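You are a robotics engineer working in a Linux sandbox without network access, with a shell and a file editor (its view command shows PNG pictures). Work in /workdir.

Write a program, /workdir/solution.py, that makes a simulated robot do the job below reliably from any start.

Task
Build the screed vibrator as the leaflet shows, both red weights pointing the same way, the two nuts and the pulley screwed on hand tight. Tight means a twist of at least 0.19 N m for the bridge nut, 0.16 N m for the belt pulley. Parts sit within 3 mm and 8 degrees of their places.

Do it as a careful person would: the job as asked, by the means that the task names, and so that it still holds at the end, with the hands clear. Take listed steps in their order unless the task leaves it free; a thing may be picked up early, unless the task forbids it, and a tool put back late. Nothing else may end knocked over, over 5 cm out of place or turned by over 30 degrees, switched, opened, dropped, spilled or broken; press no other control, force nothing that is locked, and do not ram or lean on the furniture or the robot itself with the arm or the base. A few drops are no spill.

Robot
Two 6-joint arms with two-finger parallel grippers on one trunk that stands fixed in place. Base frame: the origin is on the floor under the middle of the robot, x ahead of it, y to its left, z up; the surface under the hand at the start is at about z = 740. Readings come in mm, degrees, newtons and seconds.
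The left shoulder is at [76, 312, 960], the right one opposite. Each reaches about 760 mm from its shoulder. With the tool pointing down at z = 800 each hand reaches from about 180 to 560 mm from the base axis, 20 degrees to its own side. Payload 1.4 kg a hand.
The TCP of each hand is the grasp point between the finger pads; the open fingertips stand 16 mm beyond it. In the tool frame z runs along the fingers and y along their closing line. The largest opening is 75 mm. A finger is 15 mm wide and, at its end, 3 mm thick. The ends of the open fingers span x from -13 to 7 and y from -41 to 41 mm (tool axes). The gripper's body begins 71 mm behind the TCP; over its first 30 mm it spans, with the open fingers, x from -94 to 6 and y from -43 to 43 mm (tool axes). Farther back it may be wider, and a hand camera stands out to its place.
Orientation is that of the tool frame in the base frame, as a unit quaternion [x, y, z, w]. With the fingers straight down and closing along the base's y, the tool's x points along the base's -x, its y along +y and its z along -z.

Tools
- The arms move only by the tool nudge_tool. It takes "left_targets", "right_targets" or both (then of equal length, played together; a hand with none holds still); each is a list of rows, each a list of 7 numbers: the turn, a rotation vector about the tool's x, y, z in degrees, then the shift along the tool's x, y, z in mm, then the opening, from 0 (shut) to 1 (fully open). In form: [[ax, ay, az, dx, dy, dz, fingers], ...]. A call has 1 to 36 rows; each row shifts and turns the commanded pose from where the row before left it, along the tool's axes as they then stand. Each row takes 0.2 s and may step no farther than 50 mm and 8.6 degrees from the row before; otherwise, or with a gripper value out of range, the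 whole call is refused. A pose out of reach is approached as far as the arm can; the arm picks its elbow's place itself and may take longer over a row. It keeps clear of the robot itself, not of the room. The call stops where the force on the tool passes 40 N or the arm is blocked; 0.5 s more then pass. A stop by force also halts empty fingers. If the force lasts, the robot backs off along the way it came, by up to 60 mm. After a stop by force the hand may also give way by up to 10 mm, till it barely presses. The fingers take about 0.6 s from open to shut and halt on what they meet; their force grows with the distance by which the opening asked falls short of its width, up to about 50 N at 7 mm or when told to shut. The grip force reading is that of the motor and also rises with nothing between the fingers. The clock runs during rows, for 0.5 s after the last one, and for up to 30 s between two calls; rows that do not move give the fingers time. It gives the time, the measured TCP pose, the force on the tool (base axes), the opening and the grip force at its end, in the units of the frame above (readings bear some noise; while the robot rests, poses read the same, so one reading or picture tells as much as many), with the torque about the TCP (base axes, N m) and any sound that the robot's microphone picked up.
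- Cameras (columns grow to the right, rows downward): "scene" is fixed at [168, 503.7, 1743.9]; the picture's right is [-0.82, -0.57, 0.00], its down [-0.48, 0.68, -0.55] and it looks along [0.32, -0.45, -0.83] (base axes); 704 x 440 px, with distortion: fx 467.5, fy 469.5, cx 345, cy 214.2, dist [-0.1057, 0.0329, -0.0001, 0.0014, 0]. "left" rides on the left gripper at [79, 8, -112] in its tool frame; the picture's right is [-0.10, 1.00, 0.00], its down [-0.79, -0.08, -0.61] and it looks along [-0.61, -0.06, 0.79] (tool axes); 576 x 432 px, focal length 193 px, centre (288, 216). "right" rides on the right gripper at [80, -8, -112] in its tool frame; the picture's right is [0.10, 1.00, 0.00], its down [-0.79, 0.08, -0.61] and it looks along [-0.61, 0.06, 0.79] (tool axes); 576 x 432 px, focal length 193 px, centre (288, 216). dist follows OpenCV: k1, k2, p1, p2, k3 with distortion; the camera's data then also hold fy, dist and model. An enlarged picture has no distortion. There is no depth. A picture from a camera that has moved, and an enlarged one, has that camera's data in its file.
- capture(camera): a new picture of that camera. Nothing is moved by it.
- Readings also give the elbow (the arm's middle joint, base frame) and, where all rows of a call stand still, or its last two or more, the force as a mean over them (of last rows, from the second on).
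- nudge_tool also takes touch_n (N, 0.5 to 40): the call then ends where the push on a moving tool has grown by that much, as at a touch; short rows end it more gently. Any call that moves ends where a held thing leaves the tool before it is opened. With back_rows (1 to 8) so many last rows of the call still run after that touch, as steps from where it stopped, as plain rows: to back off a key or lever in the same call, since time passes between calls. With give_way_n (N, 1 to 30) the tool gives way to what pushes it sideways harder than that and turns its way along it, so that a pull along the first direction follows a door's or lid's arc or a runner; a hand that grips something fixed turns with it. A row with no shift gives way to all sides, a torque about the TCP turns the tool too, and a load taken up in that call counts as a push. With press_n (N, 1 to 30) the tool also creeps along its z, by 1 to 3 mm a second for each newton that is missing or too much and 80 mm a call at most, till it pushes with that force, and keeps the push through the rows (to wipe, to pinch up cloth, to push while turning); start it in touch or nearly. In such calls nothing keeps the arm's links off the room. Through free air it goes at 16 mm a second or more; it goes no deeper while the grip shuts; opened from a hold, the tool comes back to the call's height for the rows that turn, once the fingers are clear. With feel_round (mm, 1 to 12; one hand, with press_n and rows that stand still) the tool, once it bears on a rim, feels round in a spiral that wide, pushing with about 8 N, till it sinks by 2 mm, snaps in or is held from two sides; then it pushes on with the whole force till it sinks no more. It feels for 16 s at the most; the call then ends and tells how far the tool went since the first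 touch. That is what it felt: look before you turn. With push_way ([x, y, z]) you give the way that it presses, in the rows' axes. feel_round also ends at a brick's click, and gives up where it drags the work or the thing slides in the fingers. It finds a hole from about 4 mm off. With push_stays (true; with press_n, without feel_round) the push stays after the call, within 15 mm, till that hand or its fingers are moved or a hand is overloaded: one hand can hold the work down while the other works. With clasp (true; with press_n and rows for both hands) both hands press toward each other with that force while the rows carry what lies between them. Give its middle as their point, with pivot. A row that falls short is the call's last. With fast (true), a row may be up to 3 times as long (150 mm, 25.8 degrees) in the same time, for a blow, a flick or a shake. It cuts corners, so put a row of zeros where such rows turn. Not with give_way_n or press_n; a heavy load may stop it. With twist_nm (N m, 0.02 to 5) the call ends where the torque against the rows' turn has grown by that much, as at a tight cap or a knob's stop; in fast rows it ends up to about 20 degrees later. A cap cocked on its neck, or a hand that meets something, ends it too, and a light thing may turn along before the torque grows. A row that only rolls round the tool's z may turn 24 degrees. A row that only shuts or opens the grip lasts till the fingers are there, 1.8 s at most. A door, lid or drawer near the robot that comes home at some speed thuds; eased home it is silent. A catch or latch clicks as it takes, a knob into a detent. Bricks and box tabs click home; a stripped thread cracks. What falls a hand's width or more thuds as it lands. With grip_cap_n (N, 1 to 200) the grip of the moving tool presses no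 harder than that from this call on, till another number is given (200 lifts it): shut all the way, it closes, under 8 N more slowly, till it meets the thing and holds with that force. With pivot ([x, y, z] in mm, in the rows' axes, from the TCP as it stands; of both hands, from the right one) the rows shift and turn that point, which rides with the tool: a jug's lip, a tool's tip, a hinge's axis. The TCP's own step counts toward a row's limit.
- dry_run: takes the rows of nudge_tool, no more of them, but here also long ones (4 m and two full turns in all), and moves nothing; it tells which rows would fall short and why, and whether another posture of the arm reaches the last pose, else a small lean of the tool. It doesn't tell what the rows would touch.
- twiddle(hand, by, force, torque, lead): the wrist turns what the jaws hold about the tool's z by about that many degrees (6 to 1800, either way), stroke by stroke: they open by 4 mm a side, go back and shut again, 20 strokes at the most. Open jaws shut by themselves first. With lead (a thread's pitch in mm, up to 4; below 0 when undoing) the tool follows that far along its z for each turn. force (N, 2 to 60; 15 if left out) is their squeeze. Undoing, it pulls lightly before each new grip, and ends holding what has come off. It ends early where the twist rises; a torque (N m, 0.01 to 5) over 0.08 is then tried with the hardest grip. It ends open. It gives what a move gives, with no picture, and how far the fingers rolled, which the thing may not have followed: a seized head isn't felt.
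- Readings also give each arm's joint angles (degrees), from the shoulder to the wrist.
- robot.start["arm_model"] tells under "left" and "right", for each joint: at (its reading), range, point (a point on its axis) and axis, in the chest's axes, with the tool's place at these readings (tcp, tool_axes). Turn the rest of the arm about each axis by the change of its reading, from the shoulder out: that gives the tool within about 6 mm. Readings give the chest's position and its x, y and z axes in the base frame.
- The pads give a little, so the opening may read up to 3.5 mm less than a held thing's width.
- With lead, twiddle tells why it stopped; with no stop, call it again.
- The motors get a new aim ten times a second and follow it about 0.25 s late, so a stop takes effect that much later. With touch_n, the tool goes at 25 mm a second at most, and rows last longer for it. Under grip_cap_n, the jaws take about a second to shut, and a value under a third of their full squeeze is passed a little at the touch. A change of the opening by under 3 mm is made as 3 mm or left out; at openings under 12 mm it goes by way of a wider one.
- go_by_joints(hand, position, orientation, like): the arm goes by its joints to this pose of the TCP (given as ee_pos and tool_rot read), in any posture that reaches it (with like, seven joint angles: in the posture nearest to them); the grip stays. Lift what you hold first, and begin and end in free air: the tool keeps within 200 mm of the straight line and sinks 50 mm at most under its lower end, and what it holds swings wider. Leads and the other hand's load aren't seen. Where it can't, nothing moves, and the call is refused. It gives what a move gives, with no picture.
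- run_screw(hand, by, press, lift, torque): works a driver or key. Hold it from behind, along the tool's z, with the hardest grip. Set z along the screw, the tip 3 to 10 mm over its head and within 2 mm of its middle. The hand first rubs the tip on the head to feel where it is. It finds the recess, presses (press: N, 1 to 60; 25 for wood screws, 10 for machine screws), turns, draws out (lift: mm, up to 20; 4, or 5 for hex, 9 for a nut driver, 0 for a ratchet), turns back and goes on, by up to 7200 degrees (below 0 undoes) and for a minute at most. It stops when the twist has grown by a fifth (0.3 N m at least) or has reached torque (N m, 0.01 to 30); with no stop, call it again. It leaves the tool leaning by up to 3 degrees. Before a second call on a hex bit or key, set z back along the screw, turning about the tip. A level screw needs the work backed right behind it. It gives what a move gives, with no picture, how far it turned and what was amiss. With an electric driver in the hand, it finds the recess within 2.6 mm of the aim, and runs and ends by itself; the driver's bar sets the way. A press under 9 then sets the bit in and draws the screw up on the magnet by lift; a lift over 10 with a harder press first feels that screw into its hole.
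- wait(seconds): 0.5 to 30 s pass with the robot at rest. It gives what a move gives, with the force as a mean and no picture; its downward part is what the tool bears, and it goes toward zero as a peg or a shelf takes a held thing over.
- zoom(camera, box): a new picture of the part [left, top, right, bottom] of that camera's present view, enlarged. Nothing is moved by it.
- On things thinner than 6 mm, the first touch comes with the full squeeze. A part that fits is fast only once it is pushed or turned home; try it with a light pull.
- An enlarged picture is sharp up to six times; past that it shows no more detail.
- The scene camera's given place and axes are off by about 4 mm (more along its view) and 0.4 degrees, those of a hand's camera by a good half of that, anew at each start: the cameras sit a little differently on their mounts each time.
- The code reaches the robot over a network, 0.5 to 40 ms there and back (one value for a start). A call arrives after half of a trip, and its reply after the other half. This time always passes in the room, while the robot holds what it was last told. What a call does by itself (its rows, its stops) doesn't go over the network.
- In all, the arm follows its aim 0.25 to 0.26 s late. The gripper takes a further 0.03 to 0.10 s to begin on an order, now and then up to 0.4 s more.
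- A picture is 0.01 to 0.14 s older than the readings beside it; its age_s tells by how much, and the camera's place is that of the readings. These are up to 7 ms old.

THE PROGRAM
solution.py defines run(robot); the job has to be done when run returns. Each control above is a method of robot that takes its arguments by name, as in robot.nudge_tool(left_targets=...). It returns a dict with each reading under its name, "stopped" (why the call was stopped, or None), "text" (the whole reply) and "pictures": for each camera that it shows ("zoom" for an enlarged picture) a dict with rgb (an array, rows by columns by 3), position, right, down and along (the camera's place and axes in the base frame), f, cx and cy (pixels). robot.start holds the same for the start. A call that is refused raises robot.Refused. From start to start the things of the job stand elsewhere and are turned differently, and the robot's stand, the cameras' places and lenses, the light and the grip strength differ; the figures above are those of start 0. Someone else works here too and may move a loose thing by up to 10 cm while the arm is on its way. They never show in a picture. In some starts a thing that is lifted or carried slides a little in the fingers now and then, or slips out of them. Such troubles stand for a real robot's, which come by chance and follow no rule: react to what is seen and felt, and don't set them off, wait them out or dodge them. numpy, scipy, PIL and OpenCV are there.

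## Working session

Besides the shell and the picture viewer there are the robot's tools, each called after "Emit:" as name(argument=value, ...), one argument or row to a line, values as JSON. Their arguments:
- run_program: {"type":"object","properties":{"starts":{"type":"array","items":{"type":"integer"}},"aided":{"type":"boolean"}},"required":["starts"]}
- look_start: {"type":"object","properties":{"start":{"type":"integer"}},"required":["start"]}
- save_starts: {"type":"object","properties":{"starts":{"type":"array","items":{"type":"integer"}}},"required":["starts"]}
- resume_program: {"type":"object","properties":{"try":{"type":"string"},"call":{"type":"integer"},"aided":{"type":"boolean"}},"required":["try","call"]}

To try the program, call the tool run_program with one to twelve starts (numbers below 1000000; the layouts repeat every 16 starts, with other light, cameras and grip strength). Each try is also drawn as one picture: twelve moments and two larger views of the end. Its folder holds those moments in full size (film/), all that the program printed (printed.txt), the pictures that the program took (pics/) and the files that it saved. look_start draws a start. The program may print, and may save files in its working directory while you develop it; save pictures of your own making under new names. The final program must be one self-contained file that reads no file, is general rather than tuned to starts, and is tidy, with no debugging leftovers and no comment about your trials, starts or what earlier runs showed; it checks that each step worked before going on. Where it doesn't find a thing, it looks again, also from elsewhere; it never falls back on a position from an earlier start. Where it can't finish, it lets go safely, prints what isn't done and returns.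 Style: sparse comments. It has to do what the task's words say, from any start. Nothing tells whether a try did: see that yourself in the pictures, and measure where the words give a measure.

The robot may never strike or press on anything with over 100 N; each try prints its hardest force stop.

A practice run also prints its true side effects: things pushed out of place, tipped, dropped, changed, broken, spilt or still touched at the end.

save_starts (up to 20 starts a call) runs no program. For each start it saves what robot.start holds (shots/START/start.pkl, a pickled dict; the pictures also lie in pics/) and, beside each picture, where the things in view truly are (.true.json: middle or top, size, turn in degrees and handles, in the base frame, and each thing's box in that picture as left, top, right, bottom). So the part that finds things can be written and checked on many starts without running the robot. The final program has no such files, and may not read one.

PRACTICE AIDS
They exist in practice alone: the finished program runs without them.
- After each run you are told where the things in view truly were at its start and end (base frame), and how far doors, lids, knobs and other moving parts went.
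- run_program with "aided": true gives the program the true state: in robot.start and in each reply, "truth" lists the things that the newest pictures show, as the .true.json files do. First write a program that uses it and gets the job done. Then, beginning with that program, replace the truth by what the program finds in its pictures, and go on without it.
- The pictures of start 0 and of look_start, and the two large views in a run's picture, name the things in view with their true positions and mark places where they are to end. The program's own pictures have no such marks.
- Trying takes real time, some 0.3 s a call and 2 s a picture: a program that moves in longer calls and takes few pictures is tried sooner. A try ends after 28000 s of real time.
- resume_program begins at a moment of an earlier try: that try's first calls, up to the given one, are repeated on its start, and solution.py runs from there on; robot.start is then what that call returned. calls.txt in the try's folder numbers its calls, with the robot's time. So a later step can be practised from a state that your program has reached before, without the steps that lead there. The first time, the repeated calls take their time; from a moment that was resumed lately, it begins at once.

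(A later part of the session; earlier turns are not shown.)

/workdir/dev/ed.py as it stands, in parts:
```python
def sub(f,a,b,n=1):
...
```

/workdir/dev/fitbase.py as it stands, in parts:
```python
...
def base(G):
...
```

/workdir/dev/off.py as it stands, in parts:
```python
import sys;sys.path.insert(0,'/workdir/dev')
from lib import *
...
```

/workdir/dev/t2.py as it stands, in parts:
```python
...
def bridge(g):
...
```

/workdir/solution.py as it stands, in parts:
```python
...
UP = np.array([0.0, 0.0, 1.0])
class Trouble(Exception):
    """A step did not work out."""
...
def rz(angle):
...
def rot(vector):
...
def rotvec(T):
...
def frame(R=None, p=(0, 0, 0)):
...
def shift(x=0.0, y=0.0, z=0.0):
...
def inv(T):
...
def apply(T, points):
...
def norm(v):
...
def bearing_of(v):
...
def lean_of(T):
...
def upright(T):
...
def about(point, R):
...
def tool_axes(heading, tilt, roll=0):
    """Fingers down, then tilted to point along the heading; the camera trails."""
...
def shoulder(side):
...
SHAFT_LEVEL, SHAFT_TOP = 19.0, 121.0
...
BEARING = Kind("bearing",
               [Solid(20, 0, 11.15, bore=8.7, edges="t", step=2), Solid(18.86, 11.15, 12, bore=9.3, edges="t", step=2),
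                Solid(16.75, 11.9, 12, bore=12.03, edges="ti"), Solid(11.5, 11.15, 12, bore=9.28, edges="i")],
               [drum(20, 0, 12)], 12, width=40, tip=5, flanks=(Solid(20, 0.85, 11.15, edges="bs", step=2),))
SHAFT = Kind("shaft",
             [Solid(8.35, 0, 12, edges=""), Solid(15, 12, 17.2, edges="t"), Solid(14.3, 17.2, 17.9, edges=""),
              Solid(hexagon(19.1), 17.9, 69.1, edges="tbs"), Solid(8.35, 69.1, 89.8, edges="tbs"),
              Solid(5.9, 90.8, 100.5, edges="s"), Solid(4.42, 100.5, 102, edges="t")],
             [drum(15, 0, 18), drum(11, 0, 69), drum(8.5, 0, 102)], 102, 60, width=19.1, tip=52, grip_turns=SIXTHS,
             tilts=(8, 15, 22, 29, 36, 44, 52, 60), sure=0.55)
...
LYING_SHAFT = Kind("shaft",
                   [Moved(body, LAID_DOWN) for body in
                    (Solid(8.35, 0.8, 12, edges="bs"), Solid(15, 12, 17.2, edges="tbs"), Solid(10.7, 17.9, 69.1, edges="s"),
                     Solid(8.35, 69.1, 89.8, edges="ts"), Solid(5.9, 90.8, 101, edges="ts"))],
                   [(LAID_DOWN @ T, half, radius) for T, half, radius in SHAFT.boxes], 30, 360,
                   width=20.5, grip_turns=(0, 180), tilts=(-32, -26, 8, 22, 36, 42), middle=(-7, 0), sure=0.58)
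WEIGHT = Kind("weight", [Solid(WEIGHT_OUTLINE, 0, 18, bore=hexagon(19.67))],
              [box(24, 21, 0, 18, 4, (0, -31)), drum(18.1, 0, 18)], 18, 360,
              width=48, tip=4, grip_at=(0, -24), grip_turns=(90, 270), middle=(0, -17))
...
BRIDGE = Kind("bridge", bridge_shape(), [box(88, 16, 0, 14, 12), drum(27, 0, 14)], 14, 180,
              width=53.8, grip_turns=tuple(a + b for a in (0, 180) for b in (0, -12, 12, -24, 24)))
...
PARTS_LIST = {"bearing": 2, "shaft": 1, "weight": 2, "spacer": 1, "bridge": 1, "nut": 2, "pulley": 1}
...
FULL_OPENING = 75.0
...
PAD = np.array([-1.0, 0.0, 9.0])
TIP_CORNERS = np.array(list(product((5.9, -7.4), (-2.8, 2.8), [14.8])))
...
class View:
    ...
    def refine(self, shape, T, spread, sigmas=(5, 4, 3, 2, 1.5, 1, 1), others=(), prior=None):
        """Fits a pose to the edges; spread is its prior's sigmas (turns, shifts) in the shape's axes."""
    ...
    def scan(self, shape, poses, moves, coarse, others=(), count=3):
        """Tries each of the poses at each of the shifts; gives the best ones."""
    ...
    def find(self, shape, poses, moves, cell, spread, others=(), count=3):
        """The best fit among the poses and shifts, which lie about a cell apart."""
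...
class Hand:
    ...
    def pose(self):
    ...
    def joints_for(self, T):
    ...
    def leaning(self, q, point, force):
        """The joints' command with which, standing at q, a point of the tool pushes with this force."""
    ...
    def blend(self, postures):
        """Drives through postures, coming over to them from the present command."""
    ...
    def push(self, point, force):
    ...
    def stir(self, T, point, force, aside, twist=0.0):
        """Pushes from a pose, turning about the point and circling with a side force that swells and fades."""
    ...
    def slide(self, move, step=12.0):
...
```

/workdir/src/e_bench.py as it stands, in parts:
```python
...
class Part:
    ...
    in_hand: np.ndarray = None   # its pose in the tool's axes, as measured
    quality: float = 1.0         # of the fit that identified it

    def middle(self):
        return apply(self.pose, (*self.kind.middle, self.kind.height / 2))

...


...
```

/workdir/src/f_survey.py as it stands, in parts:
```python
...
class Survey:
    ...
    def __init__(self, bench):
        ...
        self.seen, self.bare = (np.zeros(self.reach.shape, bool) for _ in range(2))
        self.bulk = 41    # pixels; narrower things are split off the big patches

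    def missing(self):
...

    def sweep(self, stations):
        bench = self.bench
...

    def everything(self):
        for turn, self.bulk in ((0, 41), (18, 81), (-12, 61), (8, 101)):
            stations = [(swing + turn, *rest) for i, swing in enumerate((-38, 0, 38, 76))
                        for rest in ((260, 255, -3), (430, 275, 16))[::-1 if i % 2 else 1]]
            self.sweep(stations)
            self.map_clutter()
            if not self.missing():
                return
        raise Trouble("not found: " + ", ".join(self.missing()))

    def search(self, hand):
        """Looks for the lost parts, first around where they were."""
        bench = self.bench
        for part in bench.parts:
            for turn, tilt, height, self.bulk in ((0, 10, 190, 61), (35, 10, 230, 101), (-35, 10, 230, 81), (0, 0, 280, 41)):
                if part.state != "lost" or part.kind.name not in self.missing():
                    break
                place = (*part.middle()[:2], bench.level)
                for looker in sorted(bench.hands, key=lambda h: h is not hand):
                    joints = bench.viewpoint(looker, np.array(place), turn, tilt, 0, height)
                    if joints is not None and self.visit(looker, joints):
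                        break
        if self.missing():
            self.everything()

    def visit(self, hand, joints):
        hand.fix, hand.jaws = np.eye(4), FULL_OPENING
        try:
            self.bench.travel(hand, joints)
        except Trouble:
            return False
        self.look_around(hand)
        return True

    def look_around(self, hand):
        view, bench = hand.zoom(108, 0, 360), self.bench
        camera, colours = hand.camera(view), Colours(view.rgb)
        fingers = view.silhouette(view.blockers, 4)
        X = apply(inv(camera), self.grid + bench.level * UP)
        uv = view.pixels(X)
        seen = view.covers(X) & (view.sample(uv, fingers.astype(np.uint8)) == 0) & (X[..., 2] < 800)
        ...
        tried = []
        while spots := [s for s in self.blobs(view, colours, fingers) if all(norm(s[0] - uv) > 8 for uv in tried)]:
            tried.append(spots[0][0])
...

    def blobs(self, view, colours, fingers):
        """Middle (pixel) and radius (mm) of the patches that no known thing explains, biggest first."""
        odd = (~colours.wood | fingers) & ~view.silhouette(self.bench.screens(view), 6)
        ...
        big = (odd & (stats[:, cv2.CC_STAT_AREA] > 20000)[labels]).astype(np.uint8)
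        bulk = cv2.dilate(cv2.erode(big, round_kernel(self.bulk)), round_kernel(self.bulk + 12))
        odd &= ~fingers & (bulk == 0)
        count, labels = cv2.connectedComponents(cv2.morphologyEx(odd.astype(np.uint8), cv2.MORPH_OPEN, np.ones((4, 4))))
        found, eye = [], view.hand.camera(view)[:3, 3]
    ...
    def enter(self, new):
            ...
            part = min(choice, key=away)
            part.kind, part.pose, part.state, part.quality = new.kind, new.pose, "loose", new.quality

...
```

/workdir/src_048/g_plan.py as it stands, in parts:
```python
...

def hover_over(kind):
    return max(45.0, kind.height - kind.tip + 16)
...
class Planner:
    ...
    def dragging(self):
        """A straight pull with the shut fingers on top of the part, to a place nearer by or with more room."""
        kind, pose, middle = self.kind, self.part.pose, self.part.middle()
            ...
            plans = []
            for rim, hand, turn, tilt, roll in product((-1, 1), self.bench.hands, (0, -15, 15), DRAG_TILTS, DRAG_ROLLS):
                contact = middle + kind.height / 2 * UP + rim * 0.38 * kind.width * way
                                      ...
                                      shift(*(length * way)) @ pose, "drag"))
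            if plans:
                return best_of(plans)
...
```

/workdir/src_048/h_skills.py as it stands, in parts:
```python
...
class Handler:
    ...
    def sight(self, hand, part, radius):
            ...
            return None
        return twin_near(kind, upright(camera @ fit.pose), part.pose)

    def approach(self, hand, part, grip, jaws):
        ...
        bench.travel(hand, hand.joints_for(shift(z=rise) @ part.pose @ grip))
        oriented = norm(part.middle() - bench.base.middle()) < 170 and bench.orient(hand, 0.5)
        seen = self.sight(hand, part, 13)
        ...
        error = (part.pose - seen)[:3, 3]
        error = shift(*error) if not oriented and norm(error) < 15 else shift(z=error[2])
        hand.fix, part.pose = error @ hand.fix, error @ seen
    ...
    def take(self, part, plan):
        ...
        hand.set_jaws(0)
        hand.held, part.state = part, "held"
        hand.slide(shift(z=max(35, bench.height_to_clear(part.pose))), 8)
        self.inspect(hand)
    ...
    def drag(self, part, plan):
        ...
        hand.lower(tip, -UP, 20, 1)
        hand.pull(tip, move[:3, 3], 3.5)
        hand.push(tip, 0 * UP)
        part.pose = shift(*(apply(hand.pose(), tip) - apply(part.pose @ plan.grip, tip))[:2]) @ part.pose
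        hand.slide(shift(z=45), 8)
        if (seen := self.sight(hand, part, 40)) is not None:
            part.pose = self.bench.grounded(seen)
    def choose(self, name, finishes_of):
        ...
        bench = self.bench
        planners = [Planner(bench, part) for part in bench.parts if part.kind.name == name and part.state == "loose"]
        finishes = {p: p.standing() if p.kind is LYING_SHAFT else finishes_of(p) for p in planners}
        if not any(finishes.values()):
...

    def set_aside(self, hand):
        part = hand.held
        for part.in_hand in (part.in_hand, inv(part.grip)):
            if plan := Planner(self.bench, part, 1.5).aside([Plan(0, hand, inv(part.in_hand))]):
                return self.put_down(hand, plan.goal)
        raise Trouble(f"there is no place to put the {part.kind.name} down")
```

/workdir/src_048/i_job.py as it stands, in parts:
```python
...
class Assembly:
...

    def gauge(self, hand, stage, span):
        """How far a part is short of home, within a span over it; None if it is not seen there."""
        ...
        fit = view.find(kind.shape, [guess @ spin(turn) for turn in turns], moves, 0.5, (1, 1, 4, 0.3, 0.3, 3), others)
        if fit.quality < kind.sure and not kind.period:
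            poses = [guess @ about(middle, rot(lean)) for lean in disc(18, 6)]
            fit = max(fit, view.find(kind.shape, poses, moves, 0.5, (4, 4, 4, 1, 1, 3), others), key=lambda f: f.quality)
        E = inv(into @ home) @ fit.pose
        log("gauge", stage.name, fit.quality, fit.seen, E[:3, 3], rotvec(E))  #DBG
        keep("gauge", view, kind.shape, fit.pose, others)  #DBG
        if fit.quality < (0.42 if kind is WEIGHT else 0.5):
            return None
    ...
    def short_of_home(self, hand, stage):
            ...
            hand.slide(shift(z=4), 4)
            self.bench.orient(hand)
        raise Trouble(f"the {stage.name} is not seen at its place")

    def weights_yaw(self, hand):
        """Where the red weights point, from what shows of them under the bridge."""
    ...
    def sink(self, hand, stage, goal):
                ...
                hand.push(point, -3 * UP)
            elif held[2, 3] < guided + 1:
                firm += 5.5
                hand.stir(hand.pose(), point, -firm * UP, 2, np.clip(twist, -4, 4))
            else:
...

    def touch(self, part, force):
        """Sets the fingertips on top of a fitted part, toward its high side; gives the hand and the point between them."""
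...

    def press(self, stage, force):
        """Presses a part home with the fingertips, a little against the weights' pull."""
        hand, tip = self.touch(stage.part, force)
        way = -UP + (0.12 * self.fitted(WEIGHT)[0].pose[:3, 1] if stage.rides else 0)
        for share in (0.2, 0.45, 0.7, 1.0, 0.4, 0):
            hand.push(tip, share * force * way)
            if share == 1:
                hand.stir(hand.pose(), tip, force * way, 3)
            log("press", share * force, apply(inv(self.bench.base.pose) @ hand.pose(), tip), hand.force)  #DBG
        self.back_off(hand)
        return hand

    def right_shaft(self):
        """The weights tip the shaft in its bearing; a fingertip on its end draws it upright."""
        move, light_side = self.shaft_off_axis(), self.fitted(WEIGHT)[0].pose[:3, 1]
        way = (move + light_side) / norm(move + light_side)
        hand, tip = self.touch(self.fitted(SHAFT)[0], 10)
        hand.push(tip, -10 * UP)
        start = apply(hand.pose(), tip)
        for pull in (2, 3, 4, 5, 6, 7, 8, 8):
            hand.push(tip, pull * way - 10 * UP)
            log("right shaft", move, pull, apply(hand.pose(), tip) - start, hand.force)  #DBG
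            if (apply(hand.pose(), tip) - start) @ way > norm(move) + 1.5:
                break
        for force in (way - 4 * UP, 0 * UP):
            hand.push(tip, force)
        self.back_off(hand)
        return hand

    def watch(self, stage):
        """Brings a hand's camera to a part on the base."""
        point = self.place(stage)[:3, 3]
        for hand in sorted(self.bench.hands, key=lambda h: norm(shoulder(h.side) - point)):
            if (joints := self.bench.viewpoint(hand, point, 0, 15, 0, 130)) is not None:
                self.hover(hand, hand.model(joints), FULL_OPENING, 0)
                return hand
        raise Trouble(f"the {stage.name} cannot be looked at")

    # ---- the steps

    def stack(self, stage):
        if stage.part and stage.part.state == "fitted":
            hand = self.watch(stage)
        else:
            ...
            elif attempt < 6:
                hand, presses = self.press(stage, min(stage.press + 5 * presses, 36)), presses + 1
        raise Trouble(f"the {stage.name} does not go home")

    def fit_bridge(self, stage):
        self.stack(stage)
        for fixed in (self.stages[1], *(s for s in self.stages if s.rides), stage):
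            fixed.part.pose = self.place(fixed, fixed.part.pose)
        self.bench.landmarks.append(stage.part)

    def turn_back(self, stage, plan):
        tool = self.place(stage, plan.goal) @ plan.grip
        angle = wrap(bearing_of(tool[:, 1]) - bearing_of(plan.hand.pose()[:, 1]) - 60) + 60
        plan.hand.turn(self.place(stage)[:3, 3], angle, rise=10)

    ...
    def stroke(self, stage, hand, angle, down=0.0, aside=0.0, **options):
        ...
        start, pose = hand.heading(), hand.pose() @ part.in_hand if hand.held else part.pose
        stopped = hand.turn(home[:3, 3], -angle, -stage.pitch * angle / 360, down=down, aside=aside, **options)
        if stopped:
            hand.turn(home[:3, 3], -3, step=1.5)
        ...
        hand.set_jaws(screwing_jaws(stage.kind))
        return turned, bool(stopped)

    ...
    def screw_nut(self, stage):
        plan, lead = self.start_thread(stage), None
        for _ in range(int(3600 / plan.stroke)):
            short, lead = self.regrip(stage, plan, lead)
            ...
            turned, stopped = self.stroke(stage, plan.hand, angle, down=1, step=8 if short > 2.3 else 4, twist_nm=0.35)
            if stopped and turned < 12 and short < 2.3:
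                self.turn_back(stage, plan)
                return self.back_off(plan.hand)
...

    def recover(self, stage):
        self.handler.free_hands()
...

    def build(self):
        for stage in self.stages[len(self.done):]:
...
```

```bash
cd /workdir; ls runs | tail -20; for d in runs/048_*; do echo == $d; grep -h "PRINT" $d/log.txt | cut -c1-170 | head -14; done; cat dev/t11.py
```

```text
047_start23
047_start24
047_start25
047_start27
047_start29
047_start31
048_start17
048_start19
048_start20
048_start21
048_start26
048_start28
048_start30
048_start31
048_start32
048_start34
048_start38
048_start41
049_start0
050_start0
== runs/048_start17
[106 233s] PRINT c0 106
[174 312s] PRINT c1 174
[262 410s] PRINT c2 262
[337 497s] PRINT c3 337
[383 534s] PRINT spacer: the spacer is not where it was
[412 567s] PRINT spacer: there is no room to take the spacer
[496 660s] PRINT c4 496
[600 781s] PRINT c5 600
[688 898s] PRINT c6 688
[772 1033s] PRINT c7 772
[820 1077s] PRINT first nut: the nut is not where it was
[1054 1505s] PRINT c8 1054
[1131 1578s] PRINT second nut: the nut cannot be fitted as it sits in the fingers
[1563 2118s] PRINT c9 1563
== runs/048_start19
[103 228s] PRINT c0 103
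[192 331s] PRINT c1 192
[251 388s] PRINT c2 251
[331 492s] PRINT c3 331
[399 587s] PRINT c4 399
[523 725s] PRINT c5 523
[608 861s] PRINT c6 608
[676 996s] PRINT c7 676
[962 1357s] PRINT c8 962
[1254 1793s] PRINT c9 1254
[1498 2294s] PRINT c10 1498
[1499 2297s] PRINT time 2297
== runs/048_start20
[103 220s] PRINT c0 103
[175 304s] PRINT c1 175
[276 411s] PRINT c2 276
[321 465s] PRINT lower weight: the weight is not where it was
[429 603s] PRINT c3 429
[484 670s] PRINT c4 484
[508 696s] PRINT upper weight: the weight is not where it was
[545 740s] PRINT upper weight: the weight is not where it was
[584 783s] PRINT upper weight: the weight is not where it was
[618 820s] PRINT upper weight: the weight is not where it was
[654 865s] PRINT upper weight: the weight is not where it was
[685 905s] PRINT upper weight: the weight is not where it was
[721 946s] PRINT upper weight: the weight is not where it was
[758 987s] PRINT upper weight: the weight is not where it was
== runs/048_start21
[90 184s] PRINT c0 90
[96 196s] PRINT lower bearing: the bearing is not where it was
[174 295s] PRINT c1 174
[223 347s] PRINT c2 223
[286 430s] PRINT c3 286
[352 503s] PRINT c4 352
[461 618s] PRINT c5 461
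[562 774s] PRINT c6 562
[676 982s] PRINT c7 676
[899 1281s] PRINT c8 899
[1110 1582s] PRINT c9 1110
[1372 2034s] PRINT c10 1372
[1373 2036s] PRINT time 2036
== runs/048_start26
[128 238s] PRINT c0 128
[212 327s] PRINT c1 212
[269 384s] PRINT c2 269
[289 400s] PRINT lower weight: there is no clear way for the arm
[326 433s] PRINT lower weight: there is no clear way for the arm
[375 480s] PRINT lower weight: there is no clear way for the arm
[404 510s] PRINT lower weight: there is no clear way for the arm
[485 613s] PRINT c3 485
[542 681s] PRINT c4 542
[651 794s] PRINT c5 651
[761 936s] PRINT c6 761
[829 1073s] PRINT c7 829
[1056 1355s] PRINT c8 1056
[1286 1674s] PRINT c9 1286
== runs/048_start28
[105 231s] PRINT c0 105
[200 334s] PRINT c1 200
[271 410s] PRINT c2 271
[352 518s] PRINT c3 352
[450 635s] PRINT c4 450
[550 749s] PRINT c5 550
[650 889s] PRINT c6 650
[654 894s] PRINT bridge: the bridge is not where it was
[737 1059s] PRINT c7 737
[1028 1416s] PRINT c8 1028
[1305 1834s] PRINT c9 1305
[1547 2307s] PRINT c10 1547
[1548 2311s] PRINT time 2311
== runs/048_start30
[106 233s] PRINT c0 106
[139 264s] PRINT lower bearing: the bearing slipped out
[311 441s] PRINT lower bearing: not found: bearing
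[487 632s] PRINT lower bearing: not found: bearing
[659 801s] PRINT lower bearing: not found: bearing
[823 959s] PRINT lower bearing: not found: bearing
[993 1115s] PRINT lower bearing: not found: bearing
[1165 1266s] PRINT lower bearing: not found: bearing
[1332 1424s] PRINT lower bearing: not found: bearing
[1499 1582s] PRINT lower bearing: not found: bearing
[1665 1736s] PRINT lower bearing: not found: bearing
[1665 1736s] PRINT GAVE UP the lower bearing could not be fitted
[1666 1737s] PRINT time 1737
== runs/048_start31
[89 188s] PRINT c0 89
[165 278s] PRINT c1 165
[231 343s] PRINT c2 231
[306 438s] PRINT c3 306
[372 519s] PRINT c4 372
[473 633s] PRINT c5 473
[557 743s] PRINT c6 557
[651 920s] PRINT bridge: the bridge is not seen at its place
[668 931s] PRINT bridge: the bridge is not seen at its place
[685 941s] PRINT bridge: the bridge is not seen at its place
[701 951s] PRINT bridge: the bridge is not seen at its place
[717 962s] PRINT bridge: the bridge is not seen at its place
[733 972s] PRINT bridge: the bridge is not seen at its place
[749 981s] PRINT bridge: the bridge is not seen at its place
== runs/048_start32
[109 227s] PRINT c0 109
[194 325s] PRINT c1 194
[243 384s] PRINT c2 243
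[316 482s] PRINT c3 316
[387 564s] PRINT c4 387
[482 679s] PRINT c5 482
[640 899s] PRINT c6 640
[725 1052s] PRINT c7 725
[931 1304s] PRINT first nut: the hand does not come to rest at its aim
[957 1331s] PRINT first nut: the hand does not come to rest at its aim
[985 1360s] PRINT first nut: the hand does not come to rest at its aim
[1013 1393s] PRINT first nut: the hand does not come to rest at its aim
[1041 1416s] PRINT first nut: the hand does not come to rest at its aim
[1066 1440s] PRINT first nut: the hand does not come to rest at its aim
== runs/048_start34
[105 226s] PRINT c0 105
[181 314s] PRINT c1 181
[238 373s] PRINT c2 238
[331 494s] PRINT c3 331
[409 588s] PRINT c4 409
[500 699s] PRINT c5 500
[601 868s] PRINT c6 601
[731 1075s] PRINT c7 731
[980 1411s] PRINT c8 980
[1208 1725s] PRINT c9 1208
[1417 2185s] PRINT c10 1417
[1418 2188s] PRINT time 2188
== runs/048_start38
[186 332s] PRINT c0 186
[221 359s] PRINT lower bearing: the fingers did not get around the bearing
[287 435s] PRINT c1 287
[440 608s] PRINT c2 440
[510 706s] PRINT c3 510
[568 791s] PRINT c4 568
[638 875s] PRINT c5 638
[715 987s] PRINT c6 715
[718 990s] PRINT bridge: there is no room to take the bridge
[828 1150s] PRINT c7 828
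[1053 1543s] PRINT c8 1053
[1309 1913s] PRINT c9 1309
[1542 2406s] PRINT c10 1542
[1543 2409s] PRINT time 2409
== runs/048_start41
[105 218s] PRINT c0 105
[203 321s] PRINT c1 203
[261 379s] PRINT c2 261
[326 461s] PRINT c3 326
[400 565s] PRINT c4 400
[470 673s] PRINT c5 470
[573 823s] PRINT c6 573
[765 972s] PRINT bridge: the bridge could not be brought within reach
[911 1189s] PRINT bridge: the bridge is not seen at its place
[927 1203s] PRINT bridge: the bridge is not seen at its place
[943 1213s] PRINT bridge: the bridge is not seen at its place
[959 1224s] PRINT bridge: the bridge is not seen at its place
[975 1234s] PRINT bridge: the bridge is not seen at its place
[991 1245s] PRINT bridge: the bridge is not seen at its place
from t10 import *
import sys
from multiprocessing import Pool
def sim(s):
    b=restore(None,RUN[s]); A=Assembly(b); out=f'{s:2} '; t0=time.time()
    if s==15: b.parts.append(Part(SPACER,shift(39,542,b.level)))
    for st in A.stages:
        out+=' | '
        try:
            for _ in range(6):
                t=time.time(); part,plan=A.handler.choose(st.kind.name,lambda p:A.finishes(st,p))
                out+=f'{plan.hand.name[0]}{plan.action[0]}{"" if part.kind.name==st.kind.name else part.kind.name}{plan.score:.0f}'+(f'/{plan.stroke}' if plan.stroke else '')+(f'({time.time()-t:.0f}s)' if time.time()-t>6 else '')+' '
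                part.pose=plan.goal
                if part.kind is LYING_SHAFT and lean_of(plan.goal)>45: part.kind,part.pose=SHAFT,upright(part.pose@LAID_DOWN)
                if plan.action=='fit': part.state='fitted'; st.part=part; break
            else: out+='LOOP'; break
            if st.kind is BEARING:
                top=apply(part.pose,(0,0,12+(16 if st.rides else 5))); p=Planner(b,part).pressing(top,max(25,b.height_to_clear(shift(*top))),28,PRESS_JAWS); out+=f'p{p.score:.0f}' if p else 'pNONE'
        except Trouble as e: out+=str(e); break
    return out+f' {time.time()-t0:.0f}s'
if __name__=='__main__':
    with Pool(2) as p:
        for o in p.imap(sim,[int(a) for a in sys.argv[1:]] or range(16)): print(o,flush=True)
```

```bash
cd /workdir; for d in runs/048_start{19,21,31,34,41}; do echo == $d; grep -E "\] (shaft |DONE|right shaft|sink bridge|gauge bridge)" $d/log.txt | sed -E 's/ +/ /g' | awk '{ if ($3=="shaft") { i=index($0,"top"); printf "%s ", substr($0,i+4,index($0,"yaw")-i-5) } else if ($3=="right") printf "R "; else if ($3=="DONE") {print "DONE",$5,$6} else printf "{%s} ", substr($0,index($0,$3),75) }' | sed -n 3,8p | cut -c1-900; done
```

```text
== runs/048_start19
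DONE shaft 
[-0.18 0.14] [-2.22 -0.34] DONE lower weight
[-2.18 -0.23] [-1.84 0.19] DONE spacer 
[-9.3 4.65] [-6.47 2.64] DONE upper weight
[-6.69 1.97] [-6.35 2.48] [-4.71 2.36] DONE upper bearing
{sink bridge 0 4 [ 0.02 -0.25 9.59] [0.27 0.32 9.93] [ 0.05 0.34 -0.14]} {sink bridge 0.6 9.5 [0.27 0.32 9.93] [-0.25 0.15 9.52] [-0.11 0.76 0.03]} {sink bridge -1.2 15.0 [-0.25 0.15 9.52] [-0.15 -0.06 9.12] [-0.27 1.2 -0.46} {sink bridge 1.2 20.5 [-0.15 -0.06 9.12] [ 0.01 -0.44 -3.86] [-0.75 0.18 0.5} [-1.35 0.08] {gauge bridge 0.95 0.83 [ 0.56 -0.77 1.2 ] [-0.12 -0.04 -0.51]} DONE bridge 
== runs/048_start21
DONE shaft 
[0.42 2.15] [-4.22 -8.56] DONE lower weight
[-4.04 -9.68] [-1.4 -3.92] DONE spacer 
[-9.3 4.65] [-1.1 -9.32] DONE upper weight
[-0.51 -9.36] [ 0.62 -8.92] [-0.15 -6.12] [-0.11 -5.94] DONE upper bearing
{sink bridge 0 4 [-0.56 -0.44 9.34] [-0.78 -0.17 9.96] [-0.29 0.07 0.35]} {sink bridge 0.6 9.5 [-0.78 -0.17 9.96] [-0.58 -0.42 9.53] [-0.34 -0. 0.4 ]} {sink bridge -1.2 15.0 [-0.58 -0.42 9.53] [-0.69 0.35 9.16] [-0.1 0.32 -0.25} {sink bridge 1.2 20.5 [-0.69 0.35 9.16] [-1.17 -0.06 8.98] [-0.22 0.69 0.02]} {sink bridge -1.2 26.0 [-1.17 -0.06 8.98] [-1.08 -0.1 7.88] [ 0.24 0.9 -0.46} [-8.51 3.19] {gauge bridge 0.54 0.87 [-0.56 -0.44 8.65] [ 0.25 -0.19 -0.17]} R R R R R [-0.25 -1.27] {gauge bridge 0.96 0.85 [-0.18 0.88 0.6 ] [-0.04 -0.04 0.46]} DONE bridge 
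== runs/048_start31
DONE shaft 
[-0.38 -0.2 ] [-0.53 -0.17] DONE lower weight
[-0.56 -0.06] [-0.55 -0.14] DONE spacer 
[ 0.53 -4.25] [-5.84 -2.91] DONE upper weight
[-6.21 -3.04] [-6.26 -3.43] [-5.89 -3.25] DONE upper bearing
{sink bridge 0 4 [-0.21 -1.37 9. ] [-0.39 -1.07 9.71] [-0.13 -0.08 0.06]} {sink bridge 0.6 9.5 [-0.39 -1.07 9.71] [-0.42 -0.76 9.33] [ 0.14 -0.06 0.39} {sink bridge -1.2 15.0 [-0.42 -0.76 9.33] [-0.63 -0.69 9.4 ] [ 0.37 0.21 -0.} {sink bridge 1.2 20.5 [-0.63 -0.69 9.4 ] [-0.05 -0.36 9.45] [0.35 0.35 0.18]} {sink bridge -1.2 26.0 [-0.05 -0.36 9.45] [-0.7 -0.51 8.42] [ 0.81 0.93 -0.2} [-5.18 -3.09] {gauge bridge 0.42 0.83 [-0.58 -1.01 7.08] [ 0.35 -0.64 0.02]} {gauge bridge 0.43 0.83 [-0.57 -1.01 6.86] [ 0.36 -0.72 0.05]} [-4.97 -2.76] {gauge bridge 0.48 0.93 [ 0.05 -1.03 9.64] [ 0.16 -0.1 0.14]} {gauge bridge 0.48 0.93 [ 0.03 -1.02 9.77] [0.12 0.07 0.04]} [2.43 2.57] {gauge bridge 0.48 0.93 [ 0.03 -1.03 9.63] [ 0.13 -0.1 0.13]} {gauge bridge 0.48 0.93 [ 0.04 -1.02 9.56] [ 0.15 -0.07 0.12]} [-4.96 -2.57] {gauge bridge 0.48 0.93 [ 0.05 -1.03 9.63] [ 0.13 -0.09 0.11]} {gauge bridge 0.48 0.93
== runs/048_start34
DONE shaft 
[ 1.74 -1.31] [-5.07 3.38] DONE lower weight
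[-5.44 3.66] [-0.97 0.52] DONE spacer 
[-0.93 0.39] [-5.24 3.45] DONE upper weight
[-5.46 3.51] [-5.36 3.39] [-5.35 3.5 ] [-3.29 2.06] DONE upper bearing
{sink bridge 0 4 [-0.38 -1.03 9.09] [-0.23 -0.79 9.18] [-0.59 0.06 0.25]} {sink bridge 0.6 9.5 [-0.23 -0.79 9.18] [-0.18 -0.87 9.07] [-0.83 0.19 0.15]} {sink bridge -1.2 15.0 [-0.18 -0.87 9.07] [-0.03 -0.31 8.14] [-0.83 0.71 -0.} {sink bridge 1.2 20.5 [-0.03 -0.31 8.14] [-0.27 -0.43 7.27] [-1.15 0.9 -0.29} {sink bridge -1.2 26.0 [-0.27 -0.43 7.27] [ 0.24 -0.88 -3.66] [-0.97 1.06 -0} [-0.08 0.9 ] {gauge bridge 0.97 0.84 [0.1 0.77 0.7 ] [ 0.12 -0.07 0.5 ]} DONE bridge 
== runs/048_start41
DONE shaft 
[ 3.76 -1.86] [-6.52 2.83] DONE lower weight
[-6.93 2.69] [-1.33 0.4 ] DONE spacer 
[-9.3 4.65] [-6.73 2.88] DONE upper weight
[-6.78 2.04] [-6.05 3.15] [-4.84 1.96] DONE upper bearing
{sink bridge 0 4 [ 0.64 -0.48 9.65] [ 0.18 -0.25 9.98] [-0.28 -0.41 -0.01]} {sink bridge 0.6 9.5 [ 0.18 -0.25 9.98] [ 0.71 -0.4 9.8 ] [-0.31 -1.16 0.15]} {sink bridge -1.2 15.0 [ 0.71 -0.4 9.8 ] [0.24 0.08 9.57] [-0.28 -1.68 -0.19} {sink bridge 1.2 20.5 [0.24 0.08 9.57] [0.96 0.09 8.82] [ 0.18 -2.41 0.29]} {sink bridge -1.2 26.0 [0.96 0.09 8.82] [ 0.55 -0.12 7.76] [-0.22 -3.04 0.38} [ 8.27 -2.69] {gauge bridge 0.39 0.86 [ 0.48 -0.53 7.05] [ 0.24 -0. -0.13]} {gauge bridge 0.39 0.84 [ 0.52 -0.97 6.33] [ 0.06 0.26 -0.27]} [-3.1 0.03] {gauge bridge 0.45 0.91 [ 0. -1.04 9.48] [ 0.19 0.13 -0.23]} {gauge bridge 0.45 0.94 [-0.01 -1.02 9.8 ] [ 0.1 0.08 -0.2 ]} [-4.93 2.51] {gauge bridge 0.44 0.93 [ 0.01 -1.03 9.57] [ 0.21 0.16 -0.25]} {gauge bridge 0.46 0.94 [-0.02 -1.04 9.71] [ 0.22 0.14 -0.24]} [-3.01 -0.07] {gauge bridge 0.46 0.93 [-0. -1.02 9.83] [ 0.11 0.08 -0.2 ]} {gauge bridge 0.46 0.94 [-
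```

```bash
cd /workdir; for f in $(grep -l -E "slipped out|not in the fingers|askew" runs/04*/log.txt); do echo == $f; grep -n -B4 -A3 -m1 -E "slipped out|not in the fingers|askew" $f | sed -E 's/ +/ /g' | cut -c1-190; done
```

```text
== runs/046_start0/log.txt
532-[927 1060s] orient 0.8 0.25 [ 0.47 -1. -0.48] [0.06 0.01 0.03]
533-[927 1060s] sink bridge 1.2 9.75 [-0.01 -0.06 9.74] [0.02 0.81 0.32]
534-[929 1067s] PRINT bridge: the bridge does not go on
535-[932 1074s] stopped right stopped in row 14 (right hand): the held thing left the tool; the commanded pose is now the measured one
536:[932 1074s] PRINT bridge: the bridge slipped out
537-[938 1080s] blob [ 391.26 -200.89 750.13] 107.19 bridge 1.0
538-[938 1080s] plan bridge [ 411.41 -191.49] right fit 17.3 gap 7.0 tilt 36.0 to [517.92 41.35] 0.0
539-[940 1083s] sight bridge 13 0.98 1.0 [-0.59 1.17 -1.21]
== runs/046_start3/log.txt
202-[408 425s] sight bridge 6 0.97 0.99 [-0.03 0.3 -0.03]
203-[412 426s] grip error [-0.24 0.53 0.69] [0.01 0.04 0.2 ]
204-[415 429s] held bridge 0.95 0.87 [ 0.36 -0.03 0.71] [ 1.27 -0.13 0. ] 53.3
205-[416 430s] stopped right stopped in row 3 (right hand): the held thing left the tool; the commanded pose is now the measured one
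206:[416 430s] PRINT bridge: the bridge slipped out
207-[422 435s] blob [ 411.76 -504.6 749.37] 107.96 bridge 1.0
208-[422 435s] plan bridge [ 429.27 -517.49] right fit 24.46 gap 7.0 tilt 22.0 to [ 513.16 -106.94] 0.0
209-[424 437s] sight bridge 13 0.99 0.97 [ 0.26 1.81 -0.49]
== runs/047_start18/log.txt
98-[267 372s] grip error [ 0.83 -0.19 -0.09] [ 0.06 -0.25 0.07]
99-[270 374s] swinging 0.79 0.19
100-[272 375s] held weight 0.91 0.85 [-0.27 0.93 0.51] [0.29 0.82 0.07] 47.7
101-[273 380s] stopped right stopped in row 25 (right hand): the held thing left the tool; the commanded pose is now the measured one
102:[273 380s] PRINT lower weight: the weight slipped out
103-[280 386s] blob [334.43 -63.57 748.6 ] 43.04 weight 0.99
104-[280 386s] plan weight [336.13 -64.53] left fit 28.12 gap 7.0 tilt 29.0 to [521.22 255.27] 0.0
105-[283 392s] swinging 0.71 0.15
== runs/047_start25/log.txt
65-[192 292s] swinging 0.37 0.16
66-[199 295s] swinging 1.07 0.16
67-[200 295s] grip error [1.42 0.51 2.29] [ 0. -0.37 -0.24]
68-[204 298s] held shaft 0.39 0.83 [-2.22 0.07 -0.38] [0.04 1.95 0.04] 18.5
69:[204 298s] PRINT shaft: the shaft sits askew in the fingers
70-[209 304s] held shaft 0.76 0.83 [-0.84 -0.31 0.09] [-0.16 0.25 -0.38] 18.5
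71-[217 311s] put down shaft [ 402.2 -118.93 739.95] 29.98
72-[218 313s] plan shaft [ 402.2 -118.93] right fit 30.87 gap 7.0 tilt 22.0 to [ 524.3 -110.8] 0.0
== runs/047_start29/log.txt
217-[531 610s] swinging 0.14 0.16
218-[534 611s] swinging 0.0 0.17
219-[535 611s] grip error [ 0.35 -0.55 0.6 ] [-0.2 -0.31 0.03]
220-[537 613s] stopped right stopped in row 5 (right hand): the held thing left the tool; the commanded pose is now the measured one
221:[537 613s] PRINT upper weight: the weight slipped out
222-[544 619s] blob [ 404.2 -397.57 749.8 ] 41.72 weight 0.96
223-[544 619s] plan weight [ 406.76 -396.54] right fit 24.41 gap 7.0 tilt 36.0 to [523.77 -40.77] 0.0
224-[547 622s] sight weight 13 0.99 1.0 [-0.58 0.91 -3.11]
== runs/048_start30/log.txt
26-[135 258s] held bearing 0.74 0.93 [-0.06 0. 0.02] [-0.13 0.07 0. ] 38.8
27-[138 262s] orient 0.83 0.65 [-0.72 -1.07 -0.13] [ 0. 0.06 -0.08]
28-[138 262s] aim [-0.87 -2.28 -1.22] [ 0.07 -0.25 0.03]
29-[139 264s] stopped left stopped in row 10 (left hand): the held thing left the tool; the commanded pose is now the measured one
30:[139 264s] PRINT lower bearing: the bearing slipped out
31-[144 269s] swinging 0.0 0.16
32-[168 288s] blob [598.52 -41.16 749.65] 14.51 shaft 0.32
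33-[172 294s] blob [174.98 559.16 749.65] 22.34 bridge 0.1
```

```bash
cd /workdir; cp -r src src_050; cat > /tmp/e2.py <<'EOF'
import sys; sys.path.insert(0,'/workdir/dev')
from ed import *
J='src/i_job.py'; G='src/g_plan.py'; H='src/h_skills.py'; F='src/f_survey.py'; E='src/e_bench.py'
# 1 strokes
sub(J,'''        stopped = hand.turn(home[:3, 3], -angle, -stage.pitch * angle / 360, down=down, aside=aside, **options)
''','''        stopped = TWIST_STOP in hand.turn(home[:3, 3], -angle, -stage.pitch * angle / 360, down=down, aside=aside, **options)
''')
sub(J,"return turned, bool(stopped)","return turned, stopped")
sub(J,'''        plan, lead = self.start_thread(stage), None
        for _ in range(int(3600''','''        plan, lead, stops = self.start_thread(stage), None, 0
        for _ in range(int(3600''')
sub(J,'''            if stopped and turned < 12 and short < 2.3:
''','''            stops = stops + 1 if stopped else 0
            if stops > 1 and turned < 12 and short < min(0.6 + 0.4 * stops, 2.6):
''')
# 2 drag
sub(G,'''def hover_over(kind):''','''def hooking(R, point):
    T = touching(R, point)
    return shift(*(point - apply(T, TIP_CORNERS.mean(0)))[:2]) @ T


def hover_over(kind):''')
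sub(G,'"""A straight pull with the shut fingers on top of the part, to a place nearer by or with more room."""',
      '"""A straight pull to a place nearer by or with more room, the shut fingers in the part\'s bore or else on its top."""')
span(G,"            for rim, hand, turn, tilt, roll in product(","            if plans:",'''            for hook, hand, turn, tilt, roll in product((kind.name != "shaft", False), self.bench.hands, (0, -15, 15), DRAG_TILTS, DRAG_ROLLS):
                R = tool_axes(bearing_of(middle - shoulder(hand.side)) + turn, tilt, roll)
                T = hooking(R, apply(pose, kind.height * UP)) if hook else touching(R, middle + kind.height / 2 * UP + 0.38 * kind.width * way)
                scores = (self.rate(hand, shift(*(length * share * way)) @ T, 0, (0, 35)) for share in (0, 1, 0.33, 0.67))
                if len(scores := list(takewhile(lambda score: score is not None, scores))) == 4:
                    plans.append(Plan(min(scores) - 0.1 * abs(tilt - 15) + 8 * hook, hand, inv(pose) @ T, 0,
                                      shift(*(length * way)) @ pose, "drag"))
''')
sub(H,"hand.pull(tip, move[:3, 3], 3.5)","hand.pull(tip, move[:3, 3], 7)")
sub(H,'''        part.pose = shift(*(apply(hand.pose(), tip) - apply(part.pose @ plan.grip, tip))[:2]) @ part.pose
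''','''        part.pose = shift(*(apply(hand.pose(), tip) - apply(part.pose @ plan.grip, tip))[:2]) @ part.pose
        part.pose, part.perched = self.bench.grounded(upright(part.pose)), False
''')
sub(H,'''        for _ in range(6):
            part, plan = self.choose''','''        for _ in range(8):
            part, plan = self.choose''')
# 3 righting
span(J,"    def right_shaft(self):","    def watch(self",'''    def right_shaft(self):
        """The weights tip the shaft in its bearing; the hand takes its end and sets it upright."""
        shaft, bench = self.fitted(SHAFT)[0], self.bench
        level = max([111, *((inv(bench.base.pose) @ bridge.pose)[2, 3] + BRIDGE.height + 2 for bridge in self.fitted(BRIDGE))])
        end, jaws = (level - SHAFT_LEVEL) * UP, 30
        plan = Planner(bench, shaft, 2).pressing(apply(shaft.pose, end), 30, 6, jaws)
        if plan is None or level > SHAFT_TOP - 3:
            raise Trouble("there is no room to take the shaft's end")
        hand, T = plan.hand, shift(*(3.5 * np.cross(UP, plan.grip[:3, 1]))) @ plan.grip
        self.hover(hand, T, jaws, 30)
        self.aim(hand, shift(z=SHAFT_TOP + 2 - level) @ T, PAD, 1.5)
        self.sight_shaft(hand)
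        hand.slide(shift(z=hand.error(T, PAD)[0][2]), 3)
        hand.rest()
        point = apply(inv(hand.pose()) @ shaft.pose, end) * (1, 0, 1)
        hand.set_jaws(0)
        home, target = self.place(self.stages[1]), hand.pose()
        for _ in range(8):
            hand.blend([hand.leaning(hand.joints_for(target), point, -6 * UP)] * 6)
            bench.orient(hand)
            miss = (apply(home, end) - apply(hand.pose(), point)) * (1, 1, 0)
            log("right shaft", miss, hand.opening, hand.force)  #DBG
            if norm(miss) < 0.6:
                break
            target = about(apply(home, 9 * UP), rot(np.degrees(np.cross(UP, miss)) / (end[2] - 9))) @ target
        hand.push(point, -1 * UP)
        hand.set_jaws(jaws)
        self.back_off(hand)
        return hand

''')
span(J,"    def fit_bridge(self","        for fixed in",'''    def fit_bridge(self, stage):
        if not self.fitted(BRIDGE):
            hand = self.watch(stage)
            for allowed in (1.5, 1.8, 2.2, 2.6):
                if not self.sight_shaft(hand) or norm(self.shaft_off_axis()) < allowed:
                    break
                hand = self.right_shaft()
                self.bench.orient(hand)
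        self.stack(stage)
''')
sub(J,'''            elif held[2, 3] < guided + 1:
                firm += 5.5
''','''            elif held[2, 3] < guided + 1:
                firm += 1.5 if stage.kind is BRIDGE else 5.5
''')
span(J,"        if fit.quality < kind.sure and not kind.period:","        E = inv(into @ home) @ fit.pose",'''        if fit.quality < 0.62:
            most = min(18, 600 / kind.bulk)
            poses = [guess @ about(middle, rot(lean)) for lean in most * disc(1, 1 / 3)]
            fit = max(fit, view.find(kind.shape, poses, moves, 0.5, (4, 4, 4, 1, 1, 3), others), key=lambda f: f.quality)
''')
# 4 touch and press
span(J,"    def touch(self","    def right_shaft",'''    def press(self, stage, force):
        """Presses a part home with the fingertips, toward its high side and a little against the weights' pull."""
        part = stage.part
        top, jaws = apply(part.pose, part.kind.height * UP), 0 if part.kind is SHAFT else PRESS_JAWS
        rise = max(25, self.bench.height_to_clear(shift(*top)))
        plan = Planner(self.bench, part).pressing(top, rise, force, jaws)
        if plan is None:
            raise Trouble(f"there is no room to press on the {part.kind.name}")
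        hand, T, tip = plan.hand, plan.grip, lowest_tip(plan.grip[:3, :3]) * (1, 0, 1)
        way = -UP + (0.12 * self.fitted(WEIGHT)[0].pose[:3, 1] if stage.rides else 0)
        if part.kind is BEARING:
            across = np.cross(T[:3, 1], UP)
            T = shift(*(np.clip(70 * (self.place(stage) - part.pose)[:3, 2] @ across, -3, 3) * across)) @ T
        self.hover(hand, T, jaws, rise)
        self.aim(hand, shift(z=7) @ T, tip, 1.0)
        hand.slide(shift(z=hand.error(T, tip)[0][2] - 1.5), 3)
        hand.stir(hand.pose(), tip, force * way, 4, rows=26)
        for share in (1, 0.4, 0):
            hand.push(tip, share * force * way)
            log("press", share * force, apply(inv(self.bench.base.pose) @ hand.pose(), tip), hand.force)  #DBG
        self.back_off(hand)
        return hand

''')
sub(J,"min(stage.press + 5 * presses, 36)","min(stage.press + 5 * presses, 33)")
# 5 recovery
sub(E,'''    quality: float = 1.0         # of the fit that identified it
''','''    quality: float = 1.0         # of the fit that identified it
    perched: bool = False        # lies on the base or on another thing, maybe aslant
''')
sub(H,"        return twin_near(kind, upright(camera @ fit.pose), part.pose)","        return twin_near(kind, camera @ fit.pose if part.perched else upright(camera @ fit.pose), part.pose)")
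sub(H,"oriented = norm(part.middle() - bench.base.middle()) < 170 and bench.orient(hand, 0.5)",
      "oriented = norm(part.middle() - bench.base.middle()) < 170 and bench.orient(hand, 0.1 if part.perched else 0.5)")
sub(H,"else shift(z=error[2])","else shift(z=0 if part.perched else error[2])")
sub(H,'''        hand.held, part.state = part, "held"
''','''        hand.held, part.state, part.perched = part, "held", False
''')
sub(H,'''        planners = [Planner(bench, part) for part in bench.parts if part.kind.name == name and part.state == "loose"]
''','''        loose = [part for part in bench.parts if part.kind.name == name and part.state == "loose"]
        planners = [Planner(bench, part) for part in [part for part in loose if part.perched] or loose]
''')
span(H,"    def set_aside(self",None,'''    def set_aside(self, hand):
        part = hand.held
        for in_hand in (part.in_hand, inv(part.grip)):
            if plan := Planner(self.bench, part, 1.5).aside([Plan(0, hand, inv(in_hand))]):
                part.in_hand = in_hand
                return self.put_down(hand, plan.goal)
        raise Trouble(f"there is no place to put the {part.kind.name} down")


''')
span(F,"    def everything(self):","    def visit(self",'''    def everything(self):
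        for turn, bulk in ((0, 41), (18, 81), (-12, 61), (8, 101)):
            stations = [(swing + turn, *rest) for i, swing in enumerate((-38, 0, 38, 76))
                        for rest in ((260, 255, -3), (430, 275, 16))[::-1 if i % 2 else 1]]
            self.sweep(stations, bulk)
            self.map_clutter()
            if not self.missing():
                return
        raise Trouble("not found: " + ", ".join(self.missing()))

    def views_of(self, part):
        """Brings a hand over where a part was, from one side after the other, as long as the part is lost."""
        bench = self.bench
        place = np.array((*part.middle()[:2], bench.level))
        for spec in ((0, 10, 0, 190), (35, 10, 0, 230), (-35, 10, 0, 230), (0, 0, 0, 280)):
            for hand in sorted(bench.hands, key=lambda h: (h.parked, norm(shoulder(h.side) - place))):
                if part.state == "lost" and (joints := bench.viewpoint(hand, place, *spec)) is not None and self.go(hand, joints):
                    yield hand
                    break

    def search_bench(self, part):
        for hand, bulk in zip(self.views_of(part), (61, 101, 81, 41)):
            self.look_around(hand, bulk)

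    def search_perches(self, part):
        """Looks for a dropped part at any slant and height around where it fell."""
        bench, place = self.bench, np.array((*part.middle()[:2], self.bench.level))
        top = max(p.middle()[2] + p.kind.height / 2 for p in [bench.base, *bench.parts] if p.state != "lost") - bench.level
        for hand in self.views_of(part):
            bench.orient(hand, 0.4)
            view = hand.look(place + 20 * UP, 70 + part.kind.bulk)
            into, others, best = inv(hand.camera(view)), bench.screens(view), (0.0, None, None)
            for kind in (SHAFT, LYING_SHAFT) if part.kind.name == "shaft" else (part.kind,):
                cell, middle = max(1.2, kind.bulk / 16), np.array((*kind.middle, kind.height / 2))
                spots = place + disc(75, cell, np.arange(4, top + 10, 15) + middle[2])
                for mate in bench.parts:
                    if mate.kind is kind and mate.state != "lost":
                        spots = spots[np.linalg.norm(spots - mate.middle(), axis=1) > kind.height]
                poses = [into @ frame(rot(lean) @ rz(yaw), place) @ shift(*-middle)
                         for lean in disc(30, 15) for yaw in range(0, kind.period or 1, 10)]
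                for T in view.scan(kind.shape, poses, (spots - place) @ into[:3, :3].T, cell * view.f / apply(into, place)[2], count=12):
                    fit = view.refine(kind.shape, T, (12, 12, 12, 8, 8, 8), (9, 7, 5, 4, 3, 2, 1.5, 1, 1), others)
                    if fit.seen > 0.45 and fit.quality - kind.sure > best[0]:
                        best = fit.quality - kind.sure, kind, fit.pose
                    log("perch", kind.name, fit.quality, fit.seen, (inv(into) @ fit.pose)[:3, 3], lean_of(inv(into) @ fit.pose))  #DBG
                    keep("perch", view, kind.shape, fit.pose, others)  #DBG
            if best[1]:
                part.kind, part.pose, part.state, part.perched = best[1], inv(into) @ best[2], "loose", True

''')
span(F,"    def visit(self","        view, bench = hand.zoom(108",'''    def go(self, hand, joints):
        hand.fix, hand.jaws = np.eye(4), FULL_OPENING
        try:
            self.bench.travel(hand, joints)
        except Trouble:
            return False
        return True

    def look_around(self, hand, bulk):
''')
span(F,"    def sweep(self","    def everything",'''    def sweep(self, stations, bulk):
        bench = self.bench
        for hand, (swing, reach, height, tilt) in product(bench.hands, stations):
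            joints = posture(hand.side, swing * hand.side, reach, height, tilt)
            useful = norm((shoulder(hand.side) + rz(joints[0]) @ (reach + 90, 0, 0) - bench.base.pose[:3, 3])[:2]) < 640
            if useful and self.go(hand, joints):
                self.look_around(hand, bulk)

''')
sub(F,"        self.bulk = 41    # pixels; narrower things are split off the big patches\n","")
sub(F,"self.blobs(view, colours, fingers)","self.blobs(view, colours, fingers, bulk)")
sub(F,'''    def blobs(self, view, colours, fingers):
        """Middle (pixel) and radius (mm) of the patches that no known thing explains, biggest first."""''',
'''    def blobs(self, view, colours, fingers, bulk):
        """Middle (pixel) and radius (mm) of the unexplained patches; what is narrower than bulk is split off big ones."""''')
sub(F,'''        bulk = cv2.dilate(cv2.erode(big, round_kernel(self.bulk)), round_kernel(self.bulk + 12))
        odd &= ~fingers & (bulk == 0)
''','''        odd &= ~fingers & (cv2.dilate(cv2.erode(big, round_kernel(bulk)), round_kernel(bulk + 12)) == 0)
''')
sub(F,'part.kind, part.pose, part.state, part.quality = new.kind, new.pose, "loose", new.quality','part.kind, part.pose, part.state, part.quality, part.perched = new.kind, new.pose, "loose", new.quality, False')
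sub(J,'''    def gauge(self, hand, stage, span):''','''    def gauge(self, hand, stage, span, doubt=0.0):''')
sub(J,"if fit.quality < (0.42 if kind is WEIGHT else 0.5):","if fit.quality < (0.42 if kind is WEIGHT else 0.5) + doubt:")
sub(J,'''            self.bench.orient(hand)
        raise Trouble(f"the {stage.name} is not seen at its place")
''','''            self.bench.orient(hand)
        stage.part.state = "lost"
        raise Trouble(f"the {stage.name} is not seen at its place")
''')
sub(J,'''        raise Trouble(f"the {stage.name} does not go home")
''','''        if stage.kind not in (BEARING, SHAFT):
            stage.part.state, stage.part.perched = "loose", True
        raise Trouble(f"the {stage.name} does not go home")
''')
span(J,"    def recover(self","    def build(self",'''    def search_place(self, stage, part):
        """A part that was lost over its place may have fallen onto it."""
        hand, span = self.watch(stage), stage.entry - stage.level
        if stage.rides:
            self.sight_shaft(hand)
        stage.part, part.pose = part, min(self.goals(stage), key=lambda T: norm(rotvec(inv(part.pose) @ T)))
        if (short := self.gauge(hand, stage, span, 0.1)) is not None:
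            part.perched = short > stage.rest - stage.level + 0.5
            part.state = "loose" if part.perched else "fitted"

    def recover(self, stage):
        self.handler.free_hands()
        for part in self.bench.parts:
            if part.state == "lost" and part.kind.name in PARTS_LIST:
                self.survey.search_bench(part)
                if part.state == "lost" and part.kind is stage.kind and norm((part.pose - self.place(stage))[:2, 3]) < 40:
                    self.search_place(stage, part)
                self.survey.search_perches(part)
        if self.survey.missing():
            self.survey.everything()

''')
EOF
python3 /tmp/e2.py && python3 build.py full && python3 -c "import ast;ast.parse(open('solution.py').read())" && grep -n "def put_on" -A3 src/i_job.py
```

```text
235:    def put_on(self, stage):
236-        """Fetches the part and brings it onto its seat; it is still held then."""
237-        plan = self.handler.fetch(stage.kind.name, lambda planner: self.finishes(stage, planner))
238-        hand, goal = plan.hand, plan.goal
```

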